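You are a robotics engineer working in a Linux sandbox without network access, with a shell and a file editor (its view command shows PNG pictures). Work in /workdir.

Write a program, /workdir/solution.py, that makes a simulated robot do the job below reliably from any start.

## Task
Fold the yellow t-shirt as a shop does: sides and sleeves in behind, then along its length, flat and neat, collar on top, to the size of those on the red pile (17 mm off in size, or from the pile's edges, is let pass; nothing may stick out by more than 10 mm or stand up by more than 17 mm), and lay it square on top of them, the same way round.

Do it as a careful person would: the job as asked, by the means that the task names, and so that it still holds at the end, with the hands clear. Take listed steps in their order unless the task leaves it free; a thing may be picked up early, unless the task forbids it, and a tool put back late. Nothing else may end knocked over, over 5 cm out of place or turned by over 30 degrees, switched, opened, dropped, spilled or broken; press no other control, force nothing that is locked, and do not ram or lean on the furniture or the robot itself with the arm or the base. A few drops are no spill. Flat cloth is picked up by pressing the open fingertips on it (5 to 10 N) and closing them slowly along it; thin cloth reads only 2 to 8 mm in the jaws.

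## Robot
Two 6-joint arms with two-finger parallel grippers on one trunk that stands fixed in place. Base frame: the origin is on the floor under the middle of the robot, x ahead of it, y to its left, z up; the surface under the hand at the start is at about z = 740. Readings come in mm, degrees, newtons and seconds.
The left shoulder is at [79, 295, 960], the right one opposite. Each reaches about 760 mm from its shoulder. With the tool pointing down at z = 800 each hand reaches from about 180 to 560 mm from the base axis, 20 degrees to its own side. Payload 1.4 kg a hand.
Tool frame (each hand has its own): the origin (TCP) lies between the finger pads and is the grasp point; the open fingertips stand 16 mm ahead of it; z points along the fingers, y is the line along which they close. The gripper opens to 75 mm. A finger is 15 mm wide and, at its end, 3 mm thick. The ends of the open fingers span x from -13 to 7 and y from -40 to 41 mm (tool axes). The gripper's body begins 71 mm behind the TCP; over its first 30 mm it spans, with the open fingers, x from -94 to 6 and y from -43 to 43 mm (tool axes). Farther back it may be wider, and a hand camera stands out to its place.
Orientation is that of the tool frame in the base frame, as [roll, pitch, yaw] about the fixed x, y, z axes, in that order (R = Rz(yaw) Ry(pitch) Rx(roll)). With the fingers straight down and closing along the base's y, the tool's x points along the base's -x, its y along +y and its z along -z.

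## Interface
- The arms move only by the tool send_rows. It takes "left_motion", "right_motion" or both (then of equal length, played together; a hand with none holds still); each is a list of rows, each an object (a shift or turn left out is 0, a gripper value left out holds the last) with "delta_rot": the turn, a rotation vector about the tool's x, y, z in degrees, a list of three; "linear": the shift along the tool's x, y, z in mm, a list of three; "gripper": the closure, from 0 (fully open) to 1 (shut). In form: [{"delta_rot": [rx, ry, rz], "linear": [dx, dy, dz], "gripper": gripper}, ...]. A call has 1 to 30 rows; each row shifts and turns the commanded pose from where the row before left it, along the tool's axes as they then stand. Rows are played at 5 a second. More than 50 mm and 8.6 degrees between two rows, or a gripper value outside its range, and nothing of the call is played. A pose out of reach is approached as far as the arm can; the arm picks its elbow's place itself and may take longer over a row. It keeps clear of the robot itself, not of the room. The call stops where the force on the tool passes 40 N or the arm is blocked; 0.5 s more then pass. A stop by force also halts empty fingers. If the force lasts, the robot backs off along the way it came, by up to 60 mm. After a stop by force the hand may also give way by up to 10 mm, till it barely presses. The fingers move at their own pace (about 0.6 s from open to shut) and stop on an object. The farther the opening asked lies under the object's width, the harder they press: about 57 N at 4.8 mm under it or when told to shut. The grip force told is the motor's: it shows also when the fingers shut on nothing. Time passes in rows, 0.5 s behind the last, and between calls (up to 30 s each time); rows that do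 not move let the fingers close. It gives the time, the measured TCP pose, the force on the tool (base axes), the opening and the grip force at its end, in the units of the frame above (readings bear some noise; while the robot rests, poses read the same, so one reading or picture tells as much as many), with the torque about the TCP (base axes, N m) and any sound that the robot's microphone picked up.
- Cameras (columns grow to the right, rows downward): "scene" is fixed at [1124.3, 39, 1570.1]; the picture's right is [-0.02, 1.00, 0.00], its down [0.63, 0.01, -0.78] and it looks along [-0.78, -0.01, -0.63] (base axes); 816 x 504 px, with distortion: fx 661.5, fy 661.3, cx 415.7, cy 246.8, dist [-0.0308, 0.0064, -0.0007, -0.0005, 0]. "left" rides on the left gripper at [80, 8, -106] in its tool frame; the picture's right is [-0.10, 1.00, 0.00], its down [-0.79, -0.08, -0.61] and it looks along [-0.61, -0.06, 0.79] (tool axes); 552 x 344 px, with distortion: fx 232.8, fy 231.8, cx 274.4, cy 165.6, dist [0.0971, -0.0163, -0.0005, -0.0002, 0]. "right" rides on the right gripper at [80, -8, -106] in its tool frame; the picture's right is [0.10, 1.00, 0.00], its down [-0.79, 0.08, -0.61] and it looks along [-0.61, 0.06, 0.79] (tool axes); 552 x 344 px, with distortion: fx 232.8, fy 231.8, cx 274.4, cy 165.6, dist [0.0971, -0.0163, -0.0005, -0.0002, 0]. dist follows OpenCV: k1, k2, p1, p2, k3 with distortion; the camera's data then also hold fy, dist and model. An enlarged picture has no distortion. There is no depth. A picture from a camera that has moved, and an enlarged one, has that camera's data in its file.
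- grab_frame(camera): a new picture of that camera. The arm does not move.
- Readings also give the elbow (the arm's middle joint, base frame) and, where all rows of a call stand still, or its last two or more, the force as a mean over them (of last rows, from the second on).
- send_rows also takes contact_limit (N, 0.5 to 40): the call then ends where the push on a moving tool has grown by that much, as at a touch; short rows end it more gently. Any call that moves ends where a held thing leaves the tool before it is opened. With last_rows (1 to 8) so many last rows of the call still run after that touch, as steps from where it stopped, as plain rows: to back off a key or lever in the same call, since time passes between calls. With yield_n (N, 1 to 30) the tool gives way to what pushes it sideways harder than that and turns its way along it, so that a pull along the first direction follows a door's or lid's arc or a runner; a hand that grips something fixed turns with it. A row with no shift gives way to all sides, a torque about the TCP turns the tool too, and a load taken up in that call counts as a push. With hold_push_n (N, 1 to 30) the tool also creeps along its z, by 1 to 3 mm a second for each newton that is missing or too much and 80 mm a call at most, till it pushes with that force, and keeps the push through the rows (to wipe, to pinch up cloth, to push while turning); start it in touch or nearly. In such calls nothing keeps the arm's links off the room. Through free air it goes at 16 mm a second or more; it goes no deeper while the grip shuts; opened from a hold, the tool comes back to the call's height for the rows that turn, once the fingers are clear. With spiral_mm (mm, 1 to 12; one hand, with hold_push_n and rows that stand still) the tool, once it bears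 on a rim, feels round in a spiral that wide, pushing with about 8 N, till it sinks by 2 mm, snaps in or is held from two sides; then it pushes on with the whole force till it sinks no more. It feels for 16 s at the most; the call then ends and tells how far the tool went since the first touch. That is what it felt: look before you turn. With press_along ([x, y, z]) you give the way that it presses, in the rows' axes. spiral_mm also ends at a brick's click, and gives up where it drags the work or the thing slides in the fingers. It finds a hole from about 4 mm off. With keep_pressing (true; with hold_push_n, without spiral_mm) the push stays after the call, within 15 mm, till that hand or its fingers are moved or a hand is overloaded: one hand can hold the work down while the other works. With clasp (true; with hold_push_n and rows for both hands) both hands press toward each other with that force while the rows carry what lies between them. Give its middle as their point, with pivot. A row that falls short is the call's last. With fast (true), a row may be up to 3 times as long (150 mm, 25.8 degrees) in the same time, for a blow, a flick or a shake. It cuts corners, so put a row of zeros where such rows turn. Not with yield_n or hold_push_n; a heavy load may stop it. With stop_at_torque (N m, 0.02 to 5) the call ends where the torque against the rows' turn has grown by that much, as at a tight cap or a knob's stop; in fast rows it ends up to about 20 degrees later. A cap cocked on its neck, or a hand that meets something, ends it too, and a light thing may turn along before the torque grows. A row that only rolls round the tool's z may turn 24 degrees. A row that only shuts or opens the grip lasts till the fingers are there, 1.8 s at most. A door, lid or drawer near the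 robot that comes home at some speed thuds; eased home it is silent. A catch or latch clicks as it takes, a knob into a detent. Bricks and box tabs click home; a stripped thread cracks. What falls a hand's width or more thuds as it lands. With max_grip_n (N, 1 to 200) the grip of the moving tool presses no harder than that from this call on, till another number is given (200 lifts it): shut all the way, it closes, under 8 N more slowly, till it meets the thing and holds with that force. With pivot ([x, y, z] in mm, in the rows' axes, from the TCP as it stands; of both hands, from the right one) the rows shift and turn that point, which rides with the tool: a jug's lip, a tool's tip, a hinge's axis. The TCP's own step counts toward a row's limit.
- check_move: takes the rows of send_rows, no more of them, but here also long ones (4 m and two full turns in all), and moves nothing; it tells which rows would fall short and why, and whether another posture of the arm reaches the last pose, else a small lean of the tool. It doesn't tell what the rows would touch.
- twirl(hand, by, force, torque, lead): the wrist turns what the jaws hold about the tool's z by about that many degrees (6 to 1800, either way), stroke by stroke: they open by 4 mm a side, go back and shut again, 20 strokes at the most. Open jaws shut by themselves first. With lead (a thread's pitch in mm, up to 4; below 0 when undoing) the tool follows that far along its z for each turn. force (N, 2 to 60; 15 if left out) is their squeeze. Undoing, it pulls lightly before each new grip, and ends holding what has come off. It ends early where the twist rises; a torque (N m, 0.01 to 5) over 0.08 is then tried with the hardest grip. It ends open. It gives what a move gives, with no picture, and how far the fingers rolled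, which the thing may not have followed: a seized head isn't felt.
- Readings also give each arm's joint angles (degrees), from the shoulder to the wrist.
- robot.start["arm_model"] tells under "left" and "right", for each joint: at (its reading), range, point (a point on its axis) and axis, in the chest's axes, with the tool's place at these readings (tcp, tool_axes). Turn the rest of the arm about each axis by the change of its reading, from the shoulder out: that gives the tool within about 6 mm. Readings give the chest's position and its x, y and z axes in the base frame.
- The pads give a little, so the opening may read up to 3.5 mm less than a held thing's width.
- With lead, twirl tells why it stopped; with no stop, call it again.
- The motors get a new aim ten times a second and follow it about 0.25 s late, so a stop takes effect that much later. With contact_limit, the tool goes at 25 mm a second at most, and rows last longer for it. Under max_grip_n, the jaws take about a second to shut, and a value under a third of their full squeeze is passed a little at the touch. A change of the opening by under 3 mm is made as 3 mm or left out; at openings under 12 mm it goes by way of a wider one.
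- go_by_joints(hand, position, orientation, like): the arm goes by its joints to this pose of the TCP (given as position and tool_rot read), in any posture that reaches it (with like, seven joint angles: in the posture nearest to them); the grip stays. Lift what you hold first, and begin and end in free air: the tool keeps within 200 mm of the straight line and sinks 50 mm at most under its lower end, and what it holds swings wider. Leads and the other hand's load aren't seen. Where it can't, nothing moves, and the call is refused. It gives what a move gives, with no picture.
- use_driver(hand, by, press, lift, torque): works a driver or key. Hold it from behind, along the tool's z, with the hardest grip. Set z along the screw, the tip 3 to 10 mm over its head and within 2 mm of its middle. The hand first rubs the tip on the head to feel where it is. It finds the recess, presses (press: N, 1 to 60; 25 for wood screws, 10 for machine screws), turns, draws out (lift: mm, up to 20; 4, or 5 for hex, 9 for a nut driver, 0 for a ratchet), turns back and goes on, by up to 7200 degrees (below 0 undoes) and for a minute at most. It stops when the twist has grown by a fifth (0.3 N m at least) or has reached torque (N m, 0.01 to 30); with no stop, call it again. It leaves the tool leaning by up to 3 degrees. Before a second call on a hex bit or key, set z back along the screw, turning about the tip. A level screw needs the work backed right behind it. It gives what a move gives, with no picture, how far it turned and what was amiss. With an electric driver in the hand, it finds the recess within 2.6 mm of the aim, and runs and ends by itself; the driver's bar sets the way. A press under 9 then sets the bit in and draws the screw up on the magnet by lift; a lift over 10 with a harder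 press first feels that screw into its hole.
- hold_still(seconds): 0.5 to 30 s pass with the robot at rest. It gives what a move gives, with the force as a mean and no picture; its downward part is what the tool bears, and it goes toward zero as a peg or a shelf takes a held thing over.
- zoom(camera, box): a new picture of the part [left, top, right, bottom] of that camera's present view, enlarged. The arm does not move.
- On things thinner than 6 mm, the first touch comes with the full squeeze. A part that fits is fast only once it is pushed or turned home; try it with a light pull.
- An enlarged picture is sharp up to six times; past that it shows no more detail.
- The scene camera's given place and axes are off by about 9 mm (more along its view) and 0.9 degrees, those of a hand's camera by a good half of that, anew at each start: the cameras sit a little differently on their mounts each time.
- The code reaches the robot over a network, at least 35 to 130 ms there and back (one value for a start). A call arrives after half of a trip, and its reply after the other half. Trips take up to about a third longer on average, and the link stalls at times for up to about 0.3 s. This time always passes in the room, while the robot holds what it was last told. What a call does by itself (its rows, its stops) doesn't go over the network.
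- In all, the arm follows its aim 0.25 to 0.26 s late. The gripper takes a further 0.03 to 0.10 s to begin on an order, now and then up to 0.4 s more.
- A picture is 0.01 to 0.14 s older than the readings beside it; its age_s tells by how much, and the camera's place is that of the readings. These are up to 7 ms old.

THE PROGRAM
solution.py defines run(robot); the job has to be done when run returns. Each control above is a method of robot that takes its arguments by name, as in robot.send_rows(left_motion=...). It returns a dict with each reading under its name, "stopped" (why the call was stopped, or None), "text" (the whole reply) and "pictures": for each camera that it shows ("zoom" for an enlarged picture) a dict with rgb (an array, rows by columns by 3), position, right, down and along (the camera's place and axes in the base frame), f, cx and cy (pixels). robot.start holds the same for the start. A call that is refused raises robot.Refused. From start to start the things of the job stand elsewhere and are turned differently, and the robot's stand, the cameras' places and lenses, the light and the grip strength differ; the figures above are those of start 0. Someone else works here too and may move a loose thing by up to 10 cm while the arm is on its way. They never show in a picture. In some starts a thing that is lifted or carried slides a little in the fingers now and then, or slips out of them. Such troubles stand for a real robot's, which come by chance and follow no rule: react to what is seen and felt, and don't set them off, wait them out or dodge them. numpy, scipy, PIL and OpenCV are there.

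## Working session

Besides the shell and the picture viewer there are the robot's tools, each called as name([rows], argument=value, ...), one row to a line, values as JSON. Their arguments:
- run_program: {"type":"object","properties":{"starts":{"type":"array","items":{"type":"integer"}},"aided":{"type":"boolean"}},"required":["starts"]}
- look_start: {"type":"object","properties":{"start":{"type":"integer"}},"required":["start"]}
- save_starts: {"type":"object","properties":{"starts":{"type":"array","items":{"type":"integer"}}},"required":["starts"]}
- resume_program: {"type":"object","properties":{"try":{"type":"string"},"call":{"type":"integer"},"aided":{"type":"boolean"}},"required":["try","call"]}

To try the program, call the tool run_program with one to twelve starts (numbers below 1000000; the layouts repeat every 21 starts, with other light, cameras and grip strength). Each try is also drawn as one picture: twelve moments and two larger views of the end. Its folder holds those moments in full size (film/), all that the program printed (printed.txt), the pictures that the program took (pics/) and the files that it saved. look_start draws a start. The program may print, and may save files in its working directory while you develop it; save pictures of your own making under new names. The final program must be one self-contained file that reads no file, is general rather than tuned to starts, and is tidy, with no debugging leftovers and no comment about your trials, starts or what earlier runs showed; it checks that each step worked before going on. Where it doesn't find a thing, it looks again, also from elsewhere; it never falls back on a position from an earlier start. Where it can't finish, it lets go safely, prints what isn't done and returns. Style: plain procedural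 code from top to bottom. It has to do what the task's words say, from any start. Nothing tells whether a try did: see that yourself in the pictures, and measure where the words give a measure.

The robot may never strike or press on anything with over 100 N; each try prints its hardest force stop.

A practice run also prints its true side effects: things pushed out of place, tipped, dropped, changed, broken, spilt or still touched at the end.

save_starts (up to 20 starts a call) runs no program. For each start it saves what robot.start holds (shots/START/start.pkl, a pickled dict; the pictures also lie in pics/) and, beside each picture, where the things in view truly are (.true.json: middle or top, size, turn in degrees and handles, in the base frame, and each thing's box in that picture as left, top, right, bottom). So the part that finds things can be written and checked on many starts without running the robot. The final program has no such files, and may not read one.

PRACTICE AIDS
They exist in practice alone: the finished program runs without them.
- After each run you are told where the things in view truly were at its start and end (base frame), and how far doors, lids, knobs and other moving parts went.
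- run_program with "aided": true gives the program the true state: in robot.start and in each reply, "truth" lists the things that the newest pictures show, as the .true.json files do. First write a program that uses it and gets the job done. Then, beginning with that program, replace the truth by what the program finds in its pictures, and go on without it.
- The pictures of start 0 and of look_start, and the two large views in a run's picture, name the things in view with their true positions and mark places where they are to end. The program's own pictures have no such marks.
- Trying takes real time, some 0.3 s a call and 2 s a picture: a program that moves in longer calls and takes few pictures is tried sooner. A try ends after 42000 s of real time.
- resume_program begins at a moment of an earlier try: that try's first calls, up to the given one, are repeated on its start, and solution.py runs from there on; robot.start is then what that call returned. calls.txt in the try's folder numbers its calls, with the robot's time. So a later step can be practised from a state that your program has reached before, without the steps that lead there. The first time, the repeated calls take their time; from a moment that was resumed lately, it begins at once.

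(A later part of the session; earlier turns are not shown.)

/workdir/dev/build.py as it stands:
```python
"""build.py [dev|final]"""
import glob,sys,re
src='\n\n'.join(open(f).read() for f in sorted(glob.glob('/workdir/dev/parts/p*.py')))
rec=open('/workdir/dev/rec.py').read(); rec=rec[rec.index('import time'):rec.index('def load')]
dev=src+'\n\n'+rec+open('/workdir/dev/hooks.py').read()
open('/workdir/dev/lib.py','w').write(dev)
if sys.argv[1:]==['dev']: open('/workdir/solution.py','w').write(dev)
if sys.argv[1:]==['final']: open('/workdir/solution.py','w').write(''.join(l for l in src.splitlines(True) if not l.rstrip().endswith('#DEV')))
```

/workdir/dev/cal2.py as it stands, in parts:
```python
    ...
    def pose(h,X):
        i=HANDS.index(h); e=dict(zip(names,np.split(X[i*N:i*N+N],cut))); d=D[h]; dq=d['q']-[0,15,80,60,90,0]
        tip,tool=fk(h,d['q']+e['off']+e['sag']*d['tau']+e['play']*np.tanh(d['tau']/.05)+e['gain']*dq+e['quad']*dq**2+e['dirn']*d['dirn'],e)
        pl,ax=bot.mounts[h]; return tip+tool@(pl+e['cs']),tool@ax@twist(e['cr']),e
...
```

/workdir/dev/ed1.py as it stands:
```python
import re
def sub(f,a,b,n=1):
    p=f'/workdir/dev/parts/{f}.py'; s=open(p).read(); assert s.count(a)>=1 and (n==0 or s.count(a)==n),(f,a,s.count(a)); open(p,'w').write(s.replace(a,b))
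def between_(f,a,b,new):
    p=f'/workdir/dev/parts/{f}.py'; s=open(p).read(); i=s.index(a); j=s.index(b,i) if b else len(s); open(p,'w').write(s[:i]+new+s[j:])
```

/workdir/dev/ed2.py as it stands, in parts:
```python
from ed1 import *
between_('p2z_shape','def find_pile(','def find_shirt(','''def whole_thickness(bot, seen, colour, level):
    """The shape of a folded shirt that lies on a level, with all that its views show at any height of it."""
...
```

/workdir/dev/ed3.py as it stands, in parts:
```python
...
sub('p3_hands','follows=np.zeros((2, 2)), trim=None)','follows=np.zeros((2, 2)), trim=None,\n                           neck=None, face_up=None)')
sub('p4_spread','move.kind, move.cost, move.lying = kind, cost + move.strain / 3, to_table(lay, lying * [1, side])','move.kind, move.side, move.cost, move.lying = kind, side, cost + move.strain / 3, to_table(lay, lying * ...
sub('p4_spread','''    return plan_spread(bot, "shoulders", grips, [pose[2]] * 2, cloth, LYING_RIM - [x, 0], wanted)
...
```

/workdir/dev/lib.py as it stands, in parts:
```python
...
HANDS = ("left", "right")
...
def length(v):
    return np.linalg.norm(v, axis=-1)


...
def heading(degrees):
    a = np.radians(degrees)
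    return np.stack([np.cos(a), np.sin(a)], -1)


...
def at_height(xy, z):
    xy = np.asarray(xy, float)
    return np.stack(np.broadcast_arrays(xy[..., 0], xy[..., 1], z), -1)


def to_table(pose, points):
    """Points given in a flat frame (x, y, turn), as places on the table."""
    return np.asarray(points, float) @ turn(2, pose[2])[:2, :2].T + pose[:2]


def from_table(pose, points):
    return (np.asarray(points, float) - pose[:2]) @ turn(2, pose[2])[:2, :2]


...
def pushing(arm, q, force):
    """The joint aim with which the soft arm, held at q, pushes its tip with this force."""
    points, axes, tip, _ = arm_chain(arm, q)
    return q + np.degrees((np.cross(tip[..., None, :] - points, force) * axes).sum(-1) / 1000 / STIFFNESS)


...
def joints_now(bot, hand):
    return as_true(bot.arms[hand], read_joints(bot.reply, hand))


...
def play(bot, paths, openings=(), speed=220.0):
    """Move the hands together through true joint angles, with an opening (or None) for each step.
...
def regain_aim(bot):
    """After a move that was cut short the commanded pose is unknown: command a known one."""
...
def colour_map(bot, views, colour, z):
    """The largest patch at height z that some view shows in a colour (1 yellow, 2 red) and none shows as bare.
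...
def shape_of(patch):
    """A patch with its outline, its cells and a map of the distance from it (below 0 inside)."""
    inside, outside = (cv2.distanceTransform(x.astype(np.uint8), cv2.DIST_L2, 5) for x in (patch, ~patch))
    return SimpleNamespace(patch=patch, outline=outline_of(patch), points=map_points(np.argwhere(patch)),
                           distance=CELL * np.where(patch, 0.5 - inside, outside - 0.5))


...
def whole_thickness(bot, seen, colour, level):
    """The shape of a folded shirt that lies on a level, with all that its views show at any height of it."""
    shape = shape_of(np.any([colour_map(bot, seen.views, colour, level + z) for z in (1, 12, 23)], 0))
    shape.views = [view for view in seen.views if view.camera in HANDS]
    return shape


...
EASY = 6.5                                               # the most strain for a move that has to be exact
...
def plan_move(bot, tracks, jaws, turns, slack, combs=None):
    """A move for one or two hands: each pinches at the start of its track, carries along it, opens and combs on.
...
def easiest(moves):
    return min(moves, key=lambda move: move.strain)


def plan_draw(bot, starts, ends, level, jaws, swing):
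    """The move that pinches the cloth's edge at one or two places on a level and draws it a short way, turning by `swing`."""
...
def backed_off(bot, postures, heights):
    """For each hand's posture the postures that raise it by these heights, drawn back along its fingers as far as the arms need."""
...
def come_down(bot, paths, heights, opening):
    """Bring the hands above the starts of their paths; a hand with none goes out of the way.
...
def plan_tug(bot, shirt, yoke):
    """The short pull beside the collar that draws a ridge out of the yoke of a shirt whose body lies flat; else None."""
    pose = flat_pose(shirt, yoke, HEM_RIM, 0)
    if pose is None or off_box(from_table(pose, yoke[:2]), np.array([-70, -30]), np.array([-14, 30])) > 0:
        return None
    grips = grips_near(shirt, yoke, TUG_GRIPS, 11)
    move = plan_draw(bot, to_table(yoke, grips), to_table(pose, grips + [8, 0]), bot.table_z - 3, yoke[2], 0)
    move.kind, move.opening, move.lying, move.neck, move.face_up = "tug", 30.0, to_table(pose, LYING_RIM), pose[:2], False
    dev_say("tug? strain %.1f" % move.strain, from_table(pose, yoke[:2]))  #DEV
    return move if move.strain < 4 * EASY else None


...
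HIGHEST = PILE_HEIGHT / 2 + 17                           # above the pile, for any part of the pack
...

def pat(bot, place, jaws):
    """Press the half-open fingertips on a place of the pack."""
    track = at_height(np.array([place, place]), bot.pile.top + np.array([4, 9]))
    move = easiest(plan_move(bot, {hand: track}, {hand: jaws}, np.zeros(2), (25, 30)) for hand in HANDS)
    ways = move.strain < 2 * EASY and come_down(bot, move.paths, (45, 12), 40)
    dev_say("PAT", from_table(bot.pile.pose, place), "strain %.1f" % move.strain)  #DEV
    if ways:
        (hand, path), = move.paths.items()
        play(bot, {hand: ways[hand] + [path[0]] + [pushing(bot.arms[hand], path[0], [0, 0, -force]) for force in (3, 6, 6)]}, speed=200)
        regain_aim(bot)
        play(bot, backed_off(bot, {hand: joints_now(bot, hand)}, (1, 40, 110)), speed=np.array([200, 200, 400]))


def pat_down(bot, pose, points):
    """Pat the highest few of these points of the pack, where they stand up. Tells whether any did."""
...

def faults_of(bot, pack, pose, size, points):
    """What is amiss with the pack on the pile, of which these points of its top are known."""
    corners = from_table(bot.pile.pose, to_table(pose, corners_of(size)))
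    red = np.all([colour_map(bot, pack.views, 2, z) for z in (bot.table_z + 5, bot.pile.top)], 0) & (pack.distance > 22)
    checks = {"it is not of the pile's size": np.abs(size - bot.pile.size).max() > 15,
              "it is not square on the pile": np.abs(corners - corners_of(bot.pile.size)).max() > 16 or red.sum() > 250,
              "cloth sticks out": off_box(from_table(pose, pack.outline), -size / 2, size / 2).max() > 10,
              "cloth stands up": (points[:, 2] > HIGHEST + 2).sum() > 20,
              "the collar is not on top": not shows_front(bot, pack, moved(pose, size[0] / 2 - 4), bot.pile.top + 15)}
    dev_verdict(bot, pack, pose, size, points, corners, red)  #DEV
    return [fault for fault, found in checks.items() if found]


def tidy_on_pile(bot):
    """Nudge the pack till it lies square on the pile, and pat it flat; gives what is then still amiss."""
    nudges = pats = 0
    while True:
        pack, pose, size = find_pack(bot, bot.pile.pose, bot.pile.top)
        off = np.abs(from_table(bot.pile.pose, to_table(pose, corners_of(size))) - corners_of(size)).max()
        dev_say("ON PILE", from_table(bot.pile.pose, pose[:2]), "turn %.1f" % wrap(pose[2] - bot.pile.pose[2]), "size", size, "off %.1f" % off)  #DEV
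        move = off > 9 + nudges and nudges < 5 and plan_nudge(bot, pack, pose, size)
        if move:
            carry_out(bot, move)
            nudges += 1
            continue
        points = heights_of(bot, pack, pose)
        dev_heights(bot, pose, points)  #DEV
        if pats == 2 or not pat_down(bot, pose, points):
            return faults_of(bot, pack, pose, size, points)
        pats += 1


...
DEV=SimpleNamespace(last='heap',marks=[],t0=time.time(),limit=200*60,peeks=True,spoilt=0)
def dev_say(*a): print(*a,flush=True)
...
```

View /workdir/view/a.png

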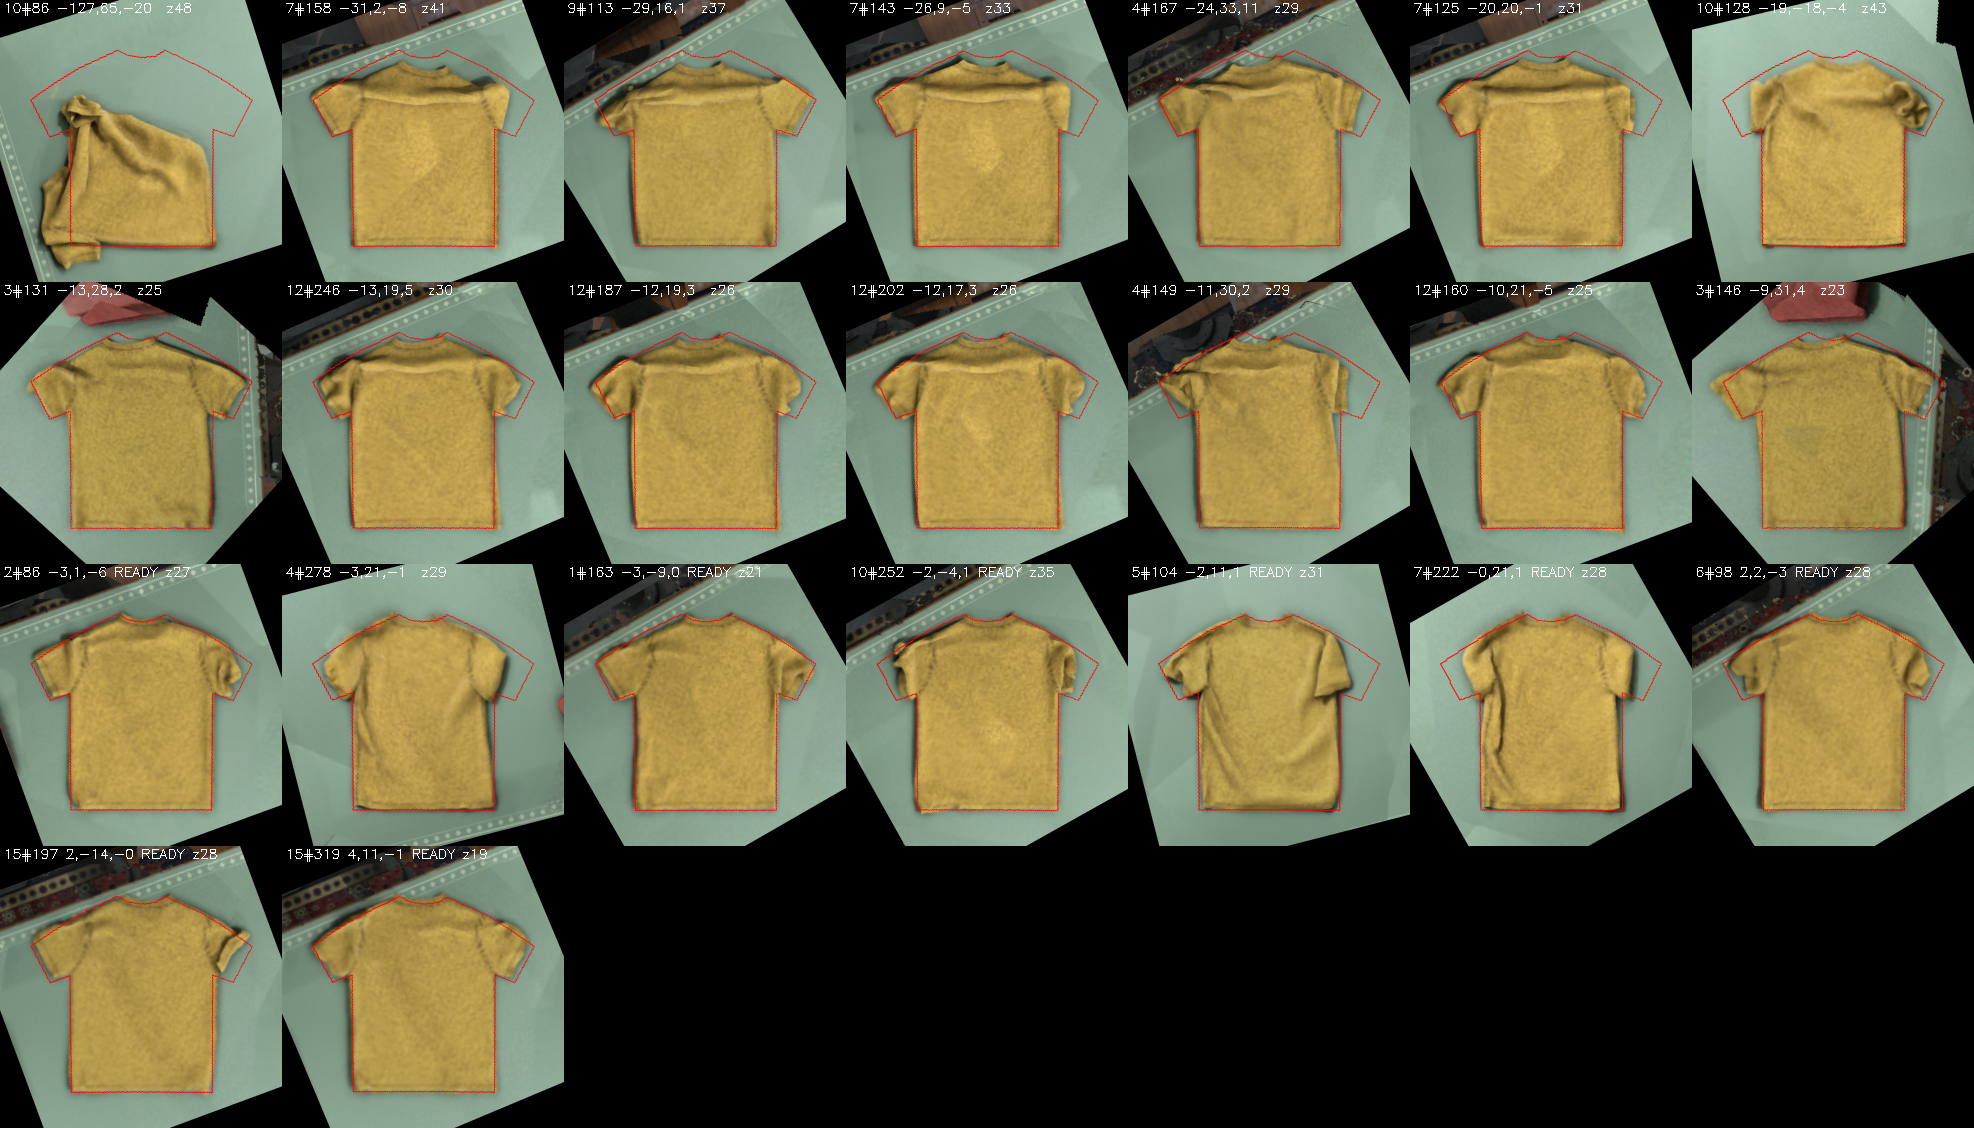

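```bash
cd /workdir/dev; python3 - <<'E'
from ed1 import *
sub('p4_spread','np.array([-70, -30]), np.array([-14, 30])','np.array([-70, -40]), np.array([-7, 40])')
sub('p4_spread','''    move = plan_draw(bot, to_table(yoke, grips), to_table(pose, grips + [8, 0]), bot.table_z - 3, yoke[2], 0)
''','''    ends = to_table(pose, grips + [8, from_table(pose, yoke[:2])[1] / 2])
    move = plan_draw(bot, to_table(yoke, grips), ends, bot.table_z - 3, yoke[2], 0)
''')
sub('p2z_shape','''    shape = shape_of(np.any([colour_map(bot, seen.views, colour, level + z) for z in (1, 12, 23)], 0))
''','''    shape = shape_of(np.any([seen.patch] + [colour_map(bot, seen.views, colour, level + z) for z in (1, 23)], 0))
''')
between_('p6_pile','def pat(bot','def faults_of','''def pat(bot, place):
    """Press the half-open fingertips on the pack near a place, with both well inside its rim."""
    x, y = from_table(bot.pile.pose, place)
    jaws = 90 if bot.pile.size[0] / 2 - abs(x) < bot.pile.size[1] / 2 - abs(y) else 0
    inside = bot.pile.size / 2 - 20 - 15 * heading(jaws)
    track = at_height(to_table(bot.pile.pose, np.clip([[x, y]] * 2, -inside, inside)), bot.pile.top + np.array([4, 9]))
    move = easiest(plan_move(bot, {hand: track}, {hand: bot.pile.pose[2] + jaws}, np.zeros(2), (25, 30)) for hand in HANDS)
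    ways = move.strain < 2 * EASY and come_down(bot, move.paths, (45, 12), 40)
    dev_say("PAT", from_table(bot.pile.pose, place), "strain %.1f" % move.strain)  #DEV
    if ways:
        (hand, path), = move.paths.items()
        play(bot, {hand: ways[hand] + [path[0]] + [pushing(bot.arms[hand], path[0], [0, 0, -force]) for force in (3, 6, 6)]}, speed=200)
        regain_aim(bot)
        play(bot, backed_off(bot, {hand: joints_now(bot, hand)}, (1, 40, 110)), speed=np.array([200, 200, 400]))


def peaks_of(points):
    """The places of the highest few of these points of the pack, where they stand up."""
    points, peaks = points[points[:, 2] > HIGHEST - 6], []
    while len(points) and len(peaks) < 3:
        top = points[points[:, 2] >= points[:, 2].max() - 2, :2]
        peaks.append(top[length(top - top.mean(0)).argmin()])
        points = points[length(points[:, :2] - peaks[-1]) > 50]
    return peaks


''')
sub('p6_pile','''        if pats == 2 or not pat_down(bot, pose, points):
            return faults_of(bot, pack, pose, size, points)
''','''        if pats == 2 or not peaks_of(points):
            return faults_of(bot, pack, pose, size, points)
        for peak in peaks_of(points):
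            pat(bot, peak)
''')
E
python3 build.py; grep -n "whole_thickness" parts/*.py | cut -c1-220; time ./py mock.py 17 18 19 20 | cut -c1-420
```

```text
parts/p2z_shape.py:148:def whole_thickness(bot, seen, colour, level):
parts/p2z_shape.py:169:    pile = whole_thickness(bot, find_patch(bot, 2, bot.table_z + 33, near, "red pile"), 2, bot.table_z + PILE_HEIGHT / 2)
parts/p6_pile.py:12:    pack = whole_thickness(bot, seen, 1, level)
17 up 114s T287 line:0 ends:1 shoulders@165:3 line:1 ends:1 shoulders@167:3 line:0 ends:1 shoulders@165:2 line:0 ends:1 shoulders@164:2 line:0 ends:1 shoulders@161:2 line:0 ends:1 shoulders@165:2 FAIL long
17 dn 56s T174 line:0 ends:1 shoulders@143:2 SLIDE@97:3!low-34:slide<sl[2]P side@97:1 SLIDE@90:3!low-13:slide<sl[7]T side@90:1 SLIDE@26:2 SLIDE@6:1 SLIDE@-35:2 SLIDE@-52:1 length@128:11!low-9:let_go<carry_out[3]P SLIDE@60:0 tow(96,247,-0)@60:1 pat@60:0
18 up 37s T151 line:0 ends:1 shoulders@176:1 shoulders@-7:1 side@-7:1 SLIDE@24:1 side@24:1 SLIDE@-96:5 SLIDE@-148:1 length@32:2 tow(335,283,0)@34:4 pat@34:0
18 dn 16s T124 line:0 ends:1 shoulders@161:1 side@161:5 SLIDE@-155:1 side@-155:2!gap17:travel<come_down[7] length@25:3 tow(337,271,-7)@31:5 nudge@32:0 pat@32:0
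19 up 37s T161 line:0 ends:1 shoulders@-160:3 shoulders@31:1 side@31:2 SLIDE@-37:6 side@-37:1 SLIDE@-131:3 SLIDE@-172:1 length@8:8 SLIDE@-67:0 tow(93,255,0)@-70:0 pat@-70:0
19 dn 39s T154 line:0 ends:1 shoulders@-137:3 side@-137:2 SLIDE@177:3!low-20:slide<sl[7]T SLIDE@113:2 side@113:1 SLIDE@-172:2 length@8:8 SLIDE@-67:0 tow(112,247,0)@-72:0 nudge@-67:0 pat@-67:0
20 up 36s T168 line:1 ends:1 shoulders@-179:1 shoulders@-4:1 side@-4:1 SLIDE@61:1 side@61:1 SLIDE@145:2 SLIDE@-179:1 length@1:2 SLIDE@9:2 tow(132,255,0)@3:0 nudge@9:0 pat@9:0
20 dn 31s T151 line:1 ends:1 shoulders@-164:3 SLIDE@-133:1 side@-133:1 SLIDE@129:3 side@129:1 SLIDE@-179:1 length@1:2 SLIDE@9:1 tow(132,255,-0)@11:0 nudge@9:0 pat@9:0
real	3m13.173s
user	5m39.228s
sys	0m27.587s
```

```bash
cd /workdir/runs; grep -h -i -E "missed|lost" 017_start*/printed.txt | cut -c1-220 | head -40; echo; grep -h -i -E "blocked|out of reach|keeps clear|force" 017_start*/printed.txt | grep -v "^left_\|^right_" | cut -c1-330 | head -30
```

```text
   missed left [ 20.8 -20.1 102.2] w26.2 right [-29.6   8.3 134. ] w25.8 
LOOK #186 after side missed t=51min area 141092 views 7 {'centre': [451.0, 175.0, 744.0], 'top_z': 761.0} 
   missed right [-1.1  3.2 -4.1] w0.0 left [ 0.1  5.2 -0.3] w3.1 
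LOOK #115 after shoulders missed t=31min area 107516 views 9 {'centre': [599.0, 97.0, 746.0], 'top_z': 766.0} 
   missed right [-3.   3.  -4.4] w0.4 left [-2.1  6.3 -1.1] w2.7 
LOOK #129 after shoulders missed t=34min area 96828 views 5 {'centre': [596.0, 96.0, 746.0], 'top_z': 770.0} 
   missed left [0.4 0.5 3. ] w35.7 stopped in row 5 (left hand): the force on the tool passed its limit at 40 N (the readings are from after the stop); the commanded pose is now the measured one
LOOK #172 after line missed t=47min area 140568 views 5 {'centre': [472.0, 138.0, 744.0], 'top_z': 765.0} 
   missed left [3.3 0.1 0.8] w1.7 right [-12.7 -36.5  -7. ] w0.0 
LOOK #221 after side missed t=62min area 118232 views 7 {'centre': [464.0, 134.0, 744.0], 'top_z': 766.0} 
LOOK #228 after side missed t=63min area 137216 views 5 {'centre': [464.0, 134.0, 744.0], 'top_z': 766.0} 
   missed right [ 1.5  3.3 -0.3] w1.9 left [-3.6 -2.1 -2.7] w0.0 
LOOK #281 after side missed t=85min area 145440 views 5 {'centre': [529.0, -212.0, 744.0], 'top_z': 759.0} 
   missed left [-1.5  0.7  3. ] w26.2 right [ 0.  -2.6  0.9] w25.8 stopped in row 5 (right hand): the force on the tool passed its limit at 40 N (the readings are from after the stop); the commanded pose is now the measu
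LOOK #330 after side missed t=124min area 106728 views 7 {'centre': [577.0, 141.0, 747.0], 'top_z': 778.0} 
   lost left [ 0.8 -1.1  6. ] w0.0 
LOOK #56 after line lost t=8min area 32828 views 5 {'centre': [537.0, 54.0, 767.0], 'top_z': 839.0} 
   missed right [-1.9  5.2  1.4] w36.1 left [2.  0.4 8.3] w35.6 stopped in row 5 (right hand): the force on the tool passed its limit at 40 N (the readings are from after the stop); the commanded pose is now the measured
LOOK #177 after shoulders missed t=53min area 134216 views 7 {'centre': [446.0, 150.0, 745.0], 'top_z': 780.0} 
   missed right [4.4 2.1 0.2] w0.0 left [-0.5  5.7 -1.7] w3.9 
LOOK #301 after length missed t=103min area 71556 views 5 {'centre': [483.0, -44.0, 749.0], 'top_z': 780.0} 
   lost right [0.9 1.6 5.4] w0.0 
LOOK #278 after nudge lost t=99min area 43364 views 5 {'centre': [470.0, -249.0, 793.0], 'top_z': 825.0} []

  #167 send_rows t=264.0 real=7/3021 L [314.9, 68.5, 973.3] F[4.6, -4.9, 1.8] w26.2 R [489.2, -48.5, 959.1] F[-8.2, -4.5, -3.2] w25.8  left hand out of reach, approached as far as the arm can: row 6 (row 6: the arm would meet the other arm; short by 23.0 mm and 9.0 degrees)
  #170 send_rows t=267.1 real=4/3029 L [281.8, 8.6, 868.5] F[-3.7, 4.8, 0.1] w26.2 R [530.4, -44.5, 903.0] F[-3.9, -1.4, -1.7] w25.8  right hand out of reach, approached as far as the arm can: row 4 (row 4: the arm would meet the other arm; short by 18.0 mm and 3.0 degrees)
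  #174 send_rows t=270.0 real=2/3036 L [282.9, 6.8, 869.5] F[-0.8, 0.4, 0.4] w32.2 R [529.5, -43.9, 911.8] F[1.8, 0.0, 0.4] w31.7 stopped in row 4 (left hand): the arm was blocked (arm near the other arm); the commanded pose is now the measured one
  #302 send_rows t=488.0 real=160/7021 L [625.8, 28.9, 776.7] F[-3.1, 1.9, -0.3] w32.5 R [366.1, -51.4, 789.4] F[-1.5, -0.4, 0.5] w31.8 stopped in row 6 (left hand): the force on the tool passed its limit at 40 N (the readings are from after the stop); the commanded pose is now the measured one
  #132 send_rows t=175.1 real=11/2063 L [419.2, 99.2, 879.7] F[3.9, -1.8, -0.2] w35.9 R [565.6, -19.9, 892.2] F[-3.3, -2.9, -0.8] w35.9  right hand out of reach, approached as far as the arm can: row 8 (row 8: the arm can't take that pose from this posture; short by 9.0 mm and 0.0 degrees)
  #162 send_rows t=225.0 real=20/2747 L [308.4, -44.2, 762.0] F[1.8, -2.8, 0.9] w35.7 R [219.2, -516.5, 1090.1] F[0.4, -0.6, 0.4] w35.9 stopped in row 5 (left hand): the force on the tool passed its limit at 40 N (the readings are from after the stop); the commanded pose is now the measured one
   missed left [0.4 0.5 3. ] w35.7 stopped in row 5 (left hand): the force on the tool passed its limit at 40 N (the readings are from after the stop); the commanded pose is now the measured one
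  #210 send_rows t=304.5 real=4/3706 L [315.4, -50.7, 873.9] F[3.2, -3.1, 0.2] w75.0 R [595.0, -108.0, 851.8] F[-15.5, -3.4, -2.5] w72.0 stopped in row 1 (right hand): the force on the tool passed its limit at 40 N (the readings are from after the stop); the commanded pose is now the measured one
  #316 send_rows t=489.5 real=47/7282 L [443.6, 295.9, 759.8] F[0.0, 0.2, 1.1] w26.2 R [393.1, 0.9, 760.4] F[-0.1, -0.6, -0.1] w25.8 stopped in row 5 (right hand): the force on the tool passed its limit at 40 N (the readings are from after the stop); the commanded pose is now the measured one
   missed left [-1.5  0.7  3. ] w26.2 right [ 0.  -2.6  0.9] w25.8 stopped in row 5 (right hand): the force on the tool passed its limit at 40 N (the readings are from after the stop); the commanded pose is now the measured one
  #163 send_rows t=245.6 real=22/3040 L [365.6, 302.4, 759.6] F[-0.8, -0.5, 0.0] w35.6 R [269.5, 119.5, 764.8] F[1.1, 0.0, -0.1] w36.1 stopped in row 5 (right hand): the force on the tool passed its limit at 40 N (the readings are from after the stop); the commanded pose is now the measured one
   missed right [-1.9  5.2  1.4] w36.1 left [2.  0.4 8.3] w35.6 stopped in row 5 (right hand): the force on the tool passed its limit at 40 N (the readings are from after the stop); the commanded pose is now the measured one
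```

```bash
cd /workdir/dev; python3 build.py dev; cd /tmp && python3 -c "
import importlib.util,sys
sp=importlib.util.spec_from_file_location('s','/workdir/solution.py'); m=importlib.util.module_from_spec(sp); sp.loader.exec_module(m); print('ok',m.run)"; python3 -m pyflakes /workdir/solution.py 2>&1 | head; cp -r /workdir/dev/parts /workdir/dev/parts_A
```

```text
ok <function run at 0x7f302b759da0>
python3.13: No module named pyflakes
```

run_program(starts=[21,22,26,29,32,34,36,38,39,40,41,51], aided=true)

```text
start 21: the program ran to its end; ended at 802 s after 560 calls; force stops 0; side effects: none; picture: runs/029_start21/film.png
truly, at the start (base frame, mm): yellow t-shirt middle [426.0, 78.0, 773.0], its own corners (two of the hem, then the upper outer ends) [[365.0, 58.0, 741.0], [403.0, 64.0, 741.0], [486.0, 2.0, 741.0], [349.0, 131.0, 741.0]], the middle of its top edge [521.0, 102.0, 741.0], 22% lying open; folded red t-shirt middle [627.0, -184.0, 771.0], turned -46.0 degrees; folded red t-shirt middle [625.0, -184.0, 750.0], turned -48.0 degrees
truly, at the end (base frame, mm): yellow t-shirt middle [474.0, 222.0, 755.0], its own corners (two of the hem, then the upper outer ends) [[421.0, -29.0, 742.0], [496.0, 156.0, 742.0], [551.0, 411.0, 749.0], [486.0, 198.0, 741.0]], the middle of its top edge [490.0, 391.0, 750.0], 35% lying open

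start 22: the program ran to its end; ended at 809 s after 506 calls; force stops 0; side effects: none; picture: runs/029_start22/film.png
truly, at the start (base frame, mm): yellow t-shirt middle [508.0, -76.0, 773.0], its own corners (two of the hem, then the upper outer ends) [[446.0, -58.0, 741.0], [480.0, -75.0, 741.0], [513.0, -173.0, 741.0], [475.0, 11.0, 741.0]], the middle of its top edge [599.0, -112.0, 741.0], 22% lying open; folded red t-shirt middle [493.0, -376.0, 771.0], turned -109.0 degrees; folded red t-shirt middle [491.0, -370.0, 750.0], turned -112.0 degrees
truly, at the end (base frame, mm): yellow t-shirt middle [575.0, 115.0, 747.0], its own corners (two of the hem, then the upper outer ends) [[380.0, 292.0, 742.0], [369.0, -17.0, 752.0], [644.0, -116.0, 777.0], [670.0, 345.0, 748.0]], the middle of its top edge [698.0, 115.0, 742.0], 75% lying open; folded red t-shirt middle [493.0, -376.0, 771.0], turned -109.0 degrees

start 26: the program ran to its end; ended at 813 s after 507 calls; force stops 0; side effects: none; picture: runs/029_start26/film.png
truly, at the start (base frame, mm): yellow t-shirt middle [461.0, -253.0, 773.0], its own corners (two of the hem, then the upper outer ends) [[401.0, -231.0, 741.0], [434.0, -250.0, 741.0], [460.0, -350.0, 741.0], [434.0, -163.0, 741.0]], the middle of its top edge [550.0, -294.0, 741.0], 22% lying open; folded red t-shirt middle [522.0, -508.0, 771.0], turned -80.0 degrees; folded red t-shirt middle [521.0, -499.0, 750.0], turned -82.0 degrees
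truly, at the end (base frame, mm): yellow t-shirt middle [460.0, 53.0, 748.0], its own corners (two of the hem, then the upper outer ends) [[684.0, 57.0, 758.0], [626.0, -116.0, 745.0], [306.0, -86.0, 749.0], [376.0, 81.0, 770.0]], the middle of its top edge [288.0, 71.0, 742.0], 64% lying open

start 29: the program ran to its end; ended at 819 s after 532 calls; force stops 0; side effects: none; picture: runs/029_start29/film.png
truly, at the start (base frame, mm): yellow t-shirt middle [484.0, 98.0, 772.0], its own corners (two of the hem, then the upper outer ends) [[419.0, 100.0, 741.0], [456.0, 92.0, 741.0], [513.0, 5.0, 741.0], [430.0, 174.0, 741.0]], the middle of its top edge [581.0, 86.0, 741.0], 22% lying open; folded red t-shirt middle [506.0, -257.0, 771.0], turned -71.0 degrees; folded red t-shirt middle [504.0, -252.0, 750.0], turned -73.0 degrees
truly, at the end (base frame, mm): yellow t-shirt middle [485.0, 138.0, 745.0], its own corners (two of the hem, then the upper outer ends) [[746.0, 191.0, 742.0], [643.0, -67.0, 747.0], [365.0, -28.0, 743.0], [474.0, 375.0, 752.0]], the middle of its top edge [303.0, 203.0, 742.0], 90% lying open

start 32: the program ran to its end; ended at 774 s after 554 calls; force stops 0; side effects: none; picture: runs/029_start32/film.png
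truly, at the start (base frame, mm): yellow t-shirt middle [414.0, 140.0, 773.0], its own corners (two of the hem, then the upper outer ends) [[378.0, 87.0, 741.0], [404.0, 114.0, 741.0], [508.0, 115.0, 741.0], [321.0, 135.0, 741.0]], the middle of its top edge [476.0, 215.0, 741.0], 22% lying open
truly, at the end (base frame, mm): yellow t-shirt middle [547.0, 283.0, 746.0], its own corners (two of the hem, then the upper outer ends) [[528.0, 336.0, 742.0], [645.0, 535.0, 751.0], [333.0, 386.0, 746.0], [609.0, 42.0, 754.0]], the middle of its top edge [433.0, 152.0, 742.0], 73% lying open

start 34: the program ran to its end; ended at 844 s after 515 calls; force stops 0; side effects: none; picture: runs/029_start34/film.png
truly, at the start (base frame, mm): yellow t-shirt middle [377.0, -372.0, 773.0], its own corners (two of the hem, then the upper outer ends) [[355.0, -311.0, 741.0], [362.0, -349.0, 741.0], [303.0, -434.0, 741.0], [428.0, -293.0, 741.0]], the middle of its top edge [403.0, -466.0, 741.0], 22% lying open; folded red t-shirt middle [116.0, -514.0, 771.0], turned -146.0 degrees; folded red t-shirt middle [114.0, -513.0, 750.0], turned -149.0 degrees
truly, at the end (base frame, mm): yellow t-shirt middle [525.0, -206.0, 754.0], its own corners (two of the hem, then the upper outer ends) [[428.0, -381.0, 742.0], [476.0, -137.0, 743.0], [557.0, 1.0, 751.0], [500.0, -421.0, 749.0]], the middle of its top edge [463.0, -180.0, 745.0], 37% lying open; folded red t-shirt middle [116.0, -514.0, 771.0], turned -146.0 degrees; folded red t-shirt middle [114.0, -513.0, 750.0], turned -149.0 degrees

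start 36: the program ran to its end; ended at 832 s after 537 calls; force stops 0; side effects: none; picture: runs/029_start36/film.png
truly, at the start (base frame, mm): yellow t-shirt middle [546.0, 124.0, 773.0], its own corners (two of the hem, then the upper outer ends) [[483.0, 137.0, 741.0], [518.0, 123.0, 741.0], [559.0, 28.0, 741.0], [506.0, 209.0, 741.0]], the middle of its top edge [640.0, 96.0, 741.0], 22% lying open; folded red t-shirt middle [548.0, -281.0, 771.0], turned -94.0 degrees; folded red t-shirt middle [546.0, -282.0, 750.0], turned -97.0 degrees
truly, at the end (base frame, mm): yellow t-shirt middle [637.0, 195.0, 750.0], its own corners (two of the hem, then the upper outer ends) [[466.0, 127.0, 749.0], [643.0, -61.0, 747.0], [513.0, 200.0, 746.0], [618.0, 415.0, 747.0]], the middle of its top edge [692.0, 357.0, 746.0], 51% lying open

start 38: the program ran to its end; ended at 809 s after 460 calls; force stops 0; side effects: none; picture: runs/029_start38/film.png
truly, at the start (base frame, mm): yellow t-shirt middle [367.0, 345.0, 773.0], its own corners (two of the hem, then the upper outer ends) [[334.0, 290.0, 741.0], [359.0, 319.0, 741.0], [462.0, 326.0, 741.0], [274.0, 336.0, 741.0]], the middle of its top edge [425.0, 424.0, 741.0], 22% lying open; folded red t-shirt middle [646.0, 93.0, 771.0], turned -30.0 degrees; folded red t-shirt middle [639.0, 99.0, 750.0], turned -33.0 degrees
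truly, at the end (base frame, mm): yellow t-shirt middle [527.0, 353.0, 747.0], its own corners (two of the hem, then the upper outer ends) [[405.0, 582.0, 743.0], [274.0, 311.0, 742.0], [503.0, 162.0, 764.0], [607.0, 475.0, 754.0]], the middle of its top edge [591.0, 314.0, 746.0], 77% lying open

start 39: the program ran to its end; ended at 745 s after 492 calls; force stops 0; side effects: none; picture: runs/029_start39/film.png
truly, at the start (base frame, mm): yellow t-shirt middle [433.0, -186.0, 772.0], its own corners (two of the hem, then the upper outer ends) [[370.0, -170.0, 741.0], [405.0, -186.0, 741.0], [442.0, -282.0, 741.0], [396.0, -100.0, 741.0]], the middle of its top edge [525.0, -217.0, 741.0], 22% lying open; folded red t-shirt middle [469.0, -453.0, 771.0], turned -58.0 degrees; folded red t-shirt middle [465.0, -455.0, 750.0], turned -61.0 degrees
truly, at the end (base frame, mm): yellow t-shirt middle [677.0, 78.0, 753.0], its own corners (two of the hem, then the upper outer ends) [[541.0, -32.0, 742.0], [639.0, -163.0, 748.0], [603.0, 10.0, 741.0], [698.0, 260.0, 746.0]], the middle of its top edge [740.0, 222.0, 742.0], 36% lying open; folded red t-shirt middle [470.0, -453.0, 771.0], turned -58.0 degrees; folded red t-shirt middle [465.0, -455.0, 750.0], turned -61.0 degrees

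start 40: the program ran to its end; ended at 855 s after 547 calls; force stops 0; side effects: none; picture: runs/029_start40/film.png
truly, at the start (base frame, mm): yellow t-shirt middle [371.0, -346.0, 773.0], its own corners (two of the hem, then the upper outer ends) [[353.0, -284.0, 741.0], [357.0, -322.0, 741.0], [292.0, -403.0, 741.0], [427.0, -271.0, 741.0]], the middle of its top edge [390.0, -442.0, 741.0], 22% lying open; folded red t-shirt middle [209.0, -594.0, 771.0], turned -157.0 degrees; folded red t-shirt middle [214.0, -587.0, 750.0], turned -160.0 degrees
truly, at the end (base frame, mm): yellow t-shirt middle [579.0, -217.0, 747.0], its own corners (two of the hem, then the upper outer ends) [[513.0, -207.0, 751.0], [662.0, 26.0, 753.0], [371.0, -100.0, 745.0], [700.0, -432.0, 751.0]], the middle of its top edge [472.0, -342.0, 742.0], 68% lying open; folded red t-shirt middle [209.0, -594.0, 771.0], turned -157.0 degrees; folded red t-shirt middle [214.0, -587.0, 750.0], turned -160.0 degrees

start 41: the program ran to its end; ended at 806 s after 519 calls; force stops 0; side effects: none; picture: runs/029_start41/film.png
truly, at the start (base frame, mm): yellow t-shirt middle [606.0, -170.0, 773.0], its own corners (two of the hem, then the upper outer ends) [[542.0, -167.0, 741.0], [579.0, -175.0, 741.0], [635.0, -262.0, 741.0], [553.0, -92.0, 741.0]], the middle of its top edge [704.0, -182.0, 741.0], 22% lying open; folded red t-shirt middle [469.0, -533.0, 771.0], turned -81.0 degrees; folded red t-shirt middle [468.0, -524.0, 750.0], turned -84.0 degrees
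truly, at the end (base frame, mm): yellow t-shirt middle [587.0, -64.0, 745.0], its own corners (two of the hem, then the upper outer ends) [[637.0, 187.0, 760.0], [819.0, -50.0, 753.0], [721.0, -270.0, 742.0], [346.0, 30.0, 749.0]], the middle of its top edge [469.0, -203.0, 743.0], 89% lying open; folded red t-shirt middle [469.0, -533.0, 771.0], turned -81.0 degrees; folded red t-shirt middle [468.0, -524.0, 750.0], turned -84.0 degrees

start 51: the program ran to its end; ended at 794 s after 533 calls; force stops 0; side effects: none; picture: runs/029_start51/film.png
truly, at the start (base frame, mm): yellow t-shirt middle [505.0, -5.0, 773.0], its own corners (two of the hem, then the upper outer ends) [[447.0, 22.0, 741.0], [478.0, 0.0, 741.0], [496.0, -101.0, 741.0], [486.0, 86.0, 741.0]], the middle of its top edge [590.0, -54.0, 741.0], 22% lying open; folded red t-shirt middle [436.0, -361.0, 771.0], turned -67.0 degrees; folded red t-shirt middle [433.0, -359.0, 750.0], turned -69.0 degrees
truly, at the end (base frame, mm): yellow t-shirt middle [478.0, 145.0, 747.0], its own corners (two of the hem, then the upper outer ends) [[734.0, 157.0, 745.0], [623.0, -16.0, 750.0], [410.0, 202.0, 753.0], [444.0, 330.0, 749.0]], the middle of its top edge [290.0, 200.0, 742.0], 73% lying open; folded red t-shirt middle [436.0, -361.0, 771.0], turned -67.0 degrees; folded red t-shirt middle [433.0, -359.0, 750.0], turned -69.0 degrees
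```

```bash
cd /workdir/dev; cat > summ.py <<'E'
import sys,glob,re
for d in sorted(glob.glob(f'/workdir/runs/{sys.argv[1]}_start*'),key=lambda d:int(d.split('start')[-1])):
    s=int(d.split('start')[-1])
    if sys.argv[2:] and str(s) not in sys.argv[2:]: continue
    out=[]
    for l in open(d+'/printed.txt'):
        w=l.split()
        if not w: continue
        if w[0]=='MOVE': out.append({'shoulders':'sh','slide':'~'}.get(w[1],w[1]))
        elif w[0] in('missed','lost'): out[-1]+='!'+w[0][0]
        elif w[0]=='LOOK' and out: out[-1]+=w[1]
        elif w[0]=='FACE': out.append(('U' if w[2]=='up' else 'D')+('(WRONG)' if 'WRONG' in l else ''))
        elif w[0] in('SPOILT','DONE','Not','The','Traceback','VERDICT','PAT'): out.append('\n     **'+l.strip()[:110]+'**' if w[0]!='PAT' else 'pat')
        elif w[0]=='ON': out.append('['+l.strip()[8:]+']')
        elif w[0]=='END': out.append(f'cpu {float(w[2]):.0f} min {float(w[4]):.0f}')
    print(s,f'(L{s%21}):',*out)
E
python3 summ.py 029
```

```text
21 (L0): line#59 ends#74 D line#89 ends#104 U sh#122 D side#148 ~#159 side#181 ~#195 length#215 ~#226 tow#238 [[-10.9   1.4] turn 5.7 size [218.8 195.8] off 21.2] nudge#250 [[-5.4  8.6] turn 4.5 size [224.2 195.6] off 17.7] nudge#262 [[-5.4  3.3] turn 3.1 size [222.5 203.6] off 11.2] pat pat pat#278 [[-6.1  4.8] turn 3.2 size [221.9 203.6] off 12.0] pat#288 [[-6.   5.1] turn 2.9 size [222.9 203.6] off 11.3] U(WRONG) 
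     **VERDICT size [-2.2 12.6] corners [-12.4  17.   -9.9   5.6   0.5  -6.7  -2.    4.7] out 9.5 red 0** 
     **SPOILT it is not square on the pile the collar is not on top**#300 line#312 ends!l#330 line#345 ends#360 U line#375 line#390 D sh#405 line#417 ends#429 hem#441 D ~#457 
     **SPOILT the shirt no longer lies flat**#464 D side#487 side#513 ~#527 length!l#540 
     **SPOILT the sides are not folded in to the pile's width**#547 line#559 
     **Not done: dev time limit** cpu 128 min 203
22 (L1): line#56 ends#68 hem#83 U sh#98 U sh#112 D line#129 ends#141 D sh#156 D sh#171 D side#194 ~#210 side#230 length#249 ~#260 tow#272 [[-16.2   4.2] turn 5.3 size [217.7 189.6] off 25.4] nudge#284 [[-15.2   3.1] turn 5.0 size [218.3 189.6] off 23.9] nudge#296 [[-17.2   8. ] turn 3.8 size [218.7 191.4] off 23.8] nudge#308 [[-14.6   3.2] turn 2.4 size [218.6 190.6] off 18.6] pat pat#321 [[-14.9   4.2] turn 2.8 size [218.8 192.3] off 19.7] nudge#333 [[-12.5   1.8] turn 2.8 size [218.  191.8] off 17.3] pat pat pat#349 [[-13.5   2.6] turn 1.9 size [217.6 189.8] off 16.7] U(WRONG) 
     **VERDICT size [-10.2   5.1] corners [-21.8   8.8 -11.5   1.5  -5.2  -3.5 -15.5   3.8] out 7.2 red 0** 
     **SPOILT it is not square on the pile the collar is not on top**#359 line!l#371 line#383 ends#395 line#410 ends#422 line#434 ends#446 U sh#461 U sh#476 D line#490 ends#505 
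     **Not done: dev time limit** cpu 111 min 203
26 (L5): line#56 ends#68 hem#83 D sh#98 D tug#113 D side#135 ~#146 
     **SPOILT the shirt no longer lies flat**#153 line#165 ends#177 line#189 ends#201 D(WRONG) sh#215 line#227 ends#239 U sh#254 line#266 ends#278 D sh!l#299 hem#311 line#323 ends#335 hem#350 U sh#365 U sh#380 D line#394 ends#406 D sh#420 D sh#435 D sh#450 D tug#465 D side#488 ~#499 
     **SPOILT the shirt no longer lies flat**#506 
     **Not done: dev time limit** cpu 129 min 200
29 (L8): line!m#55 line#73 ends#91 D line#106 ends#121 U sh#139 U sh#154 D side#177 ~#188 
     **SPOILT the shirt no longer lies flat**#195 D line#212 ends#227 U sh#245 U sh#260 D hem#277 D side#298 ~#309 side#329 ~#340 length#359 tow#371 [[-18.8   7.3] turn 8.7 size [217.2 191.7] off 34.5] nudge#383 [[-17.3  -1. ] turn 3.6 size [217.7 192. ] off 23.4] nudge#395 [[-18.5   0.1] turn 2.1 size [215.8 193.7] off 22.1] pat pat#408 [[-19.2  -0.5] turn 1.7 size [215.9 193.6] off 22.2] U 
     **VERDICT size [-6.6  7.5] corners [-25.5   6.5 -18.9  -0.1 -13.   -7.4 -19.6  -0.9] out 7.2 red 0** 
     **SPOILT it is not square on the pile**#417 line#429 line#441 ends#456 line#471 ends#486 line#501 ends#516 D sh#531 
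     **Not done: dev time limit** cpu 133 min 204
32 (L11): line#59 ends#71 U line#86 line#101 ends#113 D sh#127 D side#150 ~#164 side#184 ~#198 length#217 ~#228 tow#240 [[-12.  -2.] turn 9.6 size [226.7 197.7] off 30.2] nudge#252 [[-5.4  5.5] turn 6.1 size [229.4 193.6] off 18.3] nudge#264 [[-4.7  9.4] turn 3.2 size [224.5 195. ] off 15.7] pat pat pat#271 [[-6.5  8.9] turn 3.5 size [226.2 193.8] off 15.9] pat pat pat#278 [[-6.1  9. ] turn 3.2 size [227.6 194. ] off 15.6] D(WRONG) 
     **VERDICT size [3.  3.8] corners [-10.2  17.2 -12.9   4.3  -1.9   0.9   0.7  13.7] out 5.0 red 0** 
     **SPOILT it is not square on the pile cloth stands up**#288 line#300 line#312 ends#330 U sh#345 U sh#360 D sh#375 D side#394 ~#405 side#424 ~#435 ~#449 length#468 ~#479 tow#492 [[-4.6 -1.4] turn 8.5 size [229.  207.4] off 21.3] nudge#504 [[-13.3  10.6] turn 5.2 size [228.7 215.5] off 23.7] U(WRONG) 
     **VERDICT size [ 9.  26.3] corners [-19.2  33.7 -27.2  12.8  -7.5 -12.5   0.5   8.4] out 3.8 red 0** 
     **SPOILT it is not of the pile's size it is not square on the pile the collar is not on top**#514 line#526 line#541 ends#553 
     **Not done: dev time limit** cpu 134 min 200
34 (L13): line#59 line#71 line#83 ends#95 line#107 ends#119 D sh#137 D sh#155 D tug#170 D side#195 ~#206 
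     **SPOILT the shirt no longer lies flat**#213 D sh#227 D sh#241 D sh#255 D line#270 ends#282 line#294 ends#309 line#324 ends#336 D sh#351 D sh#366 D sh#387 D tug#401 D side#429 ~#440 
     **SPOILT the shirt no longer lies flat**#447 D(WRONG) sh#461 D(WRONG) sh#475 line#487 ends#499 U line#514 
     **Not done: dev time limit** cpu 128 min 204
36 (L15): line#56 ends#71 line#86 ends!l#99 line#114 ends#126 line#141 ends#153 hem#168 D ~#185 side#208 ~#222 side#242 ~#253 length!m#264 length#283 tow#299 
     **SPOILT the shirt is not folded to the pile's size**#309 line#321 ends#336 line#351 ends#363 line#375 ends#390 U sh#405 U sh#419 D line#437 ends#452 line#464 ends#479 U sh#494 U sh#509 line#521 ends#536 
     **Not done: dev time limit** cpu 120 min 200
38 (L17): line#65 ends#83 line#95 ends#107 U sh#128 D line#142 ends#154 line#166 ends#178 hem#190 D sh#204 hem#216 line#231 ends#243 line#258 line#276 ends#288 D sh#306 hem#321 D sh#336 line#351 line#366 ends#378 line#390 ends#402 line#417 ends#429 hem#444 D sh#459 
     **Not done: dev time limit** cpu 124 min 205
39 (L18): line#59 ends#71 line#83 ends#98 line#113 ends#125 hem#137 U sh#152 U sh#166 line#178 ends#190 line#202 ends#214 line#226 ends#238 D sh#253 D sh#268 D tug#283 D sh#301 D side#324 ~#335 side#355 length#374 tow#387 [[-8.1  9.5] turn 10.6 size [239.1 193.8] off 33.1] nudge#399 [[-5.  -2.7] turn 6.3 size [235.9 195.8] off 16.5] nudge#411 [[-7.2  2.8] turn 3.2 size [236.1 192.7] off 12.8] nudge#423 [[-2.4  1.3] turn 2.3 size [235.7 196.7] off 6.4] pat pat pat#439 [[-3.3  1.2] turn 1.5 size [237.3 196.7] off 5.9] pat pat pat#455 [[-3.2  1.1] turn 1.3 size [237.  198.7] off 5.6] U 
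     **VERDICT size [12.1  7.2] corners [  0.5   7.4 -11.6   2.   -7.   -5.2   5.1   0.2] out 6.1 red 0** 
     **SPOILT cloth stands up**#467 line#479 ends#491 
     **Not done: dev time limit** cpu 94 min 200
40 (L19): line#56 line#68 line#83 ends#98 line#110 ends#122 line#134 ends#149 hem#161 D ~#177 side#200 ~#214 
     **SPOILT the shirt no longer lies flat**#221 line#233 ends#245 line#260 ends#272 line#287 ends#305 U sh#322 U sh#337 D sh#354 D tug#369 D side#393 ~#407 side#427 ~#438 length!m#449 length#468 ~#479 tow#491 
     **SPOILT the shirt is not folded to the pile's size**#498 line#510 ends#522 line#534 ends#546 
     **Not done: dev time limit** cpu 129 min 202
41 (L20): line#59 ends#71 hem#83 U sh#97 U sh#115 hem#127 D side#152 ~#163 side#183 ~#194 length#214 ~#225 tow#237 
     **SPOILT the shirt is not folded to the pile's size**#247 line#259 ends#271 line#286 ends#298 D sh#313 D sh#328 line#340 ends#352 line#367 ends#379 D sh#394 line#406 ends#418 hem#436 U sh#451 U sh#469 line#481 ends#493 hem#505 D ~#518 
     **Not done: dev time limit** cpu 129 min 201
51 (L9): line!m#55 line#67 ends#79 line#94 ends#109 line#121 ends#136 U sh#153 U sh#168 D hem#182 hem#194 hem#206 D sh#221 D tug#236 D tug#251 D side#277 ~#288 side!m#308 side!m#329 side#349 length#369 tow#381 [[-22.5  -1.7] turn 7.7 size [222.7 196.6] off 36.7] nudge#393 [[-11.7   8.1] turn 2.6 size [220.7 196.6] off 16.3] nudge#405 [[-10.9   5.5] turn 2.1 size [221.3 199.8] off 14.7] nudge#417 [[-11.3   1.7] turn 1.5 size [220.4 201.8] off 14.1] pat#427 [[-11.5   1.3] turn 1.5 size [219.4 201.1] off 14.2] pat#437 [[-11.9   2.8] turn 2.0 size [220.7 204.4] off 15.6] D 
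     **VERDICT size [-2.7 16.7] corners [-16.9  15.  -14.    7.2  -6.8  -9.4  -9.7  -1.6] out 21.0 red 0** 
     **SPOILT it is not of the pile's size it is not square on the pile cloth sticks out the collar is not on top**#447 line#459 ends#471 line#483 ends#495 D sh#509 D side#532 
     **Not done: dev time limit** cpu 110 min 202
```

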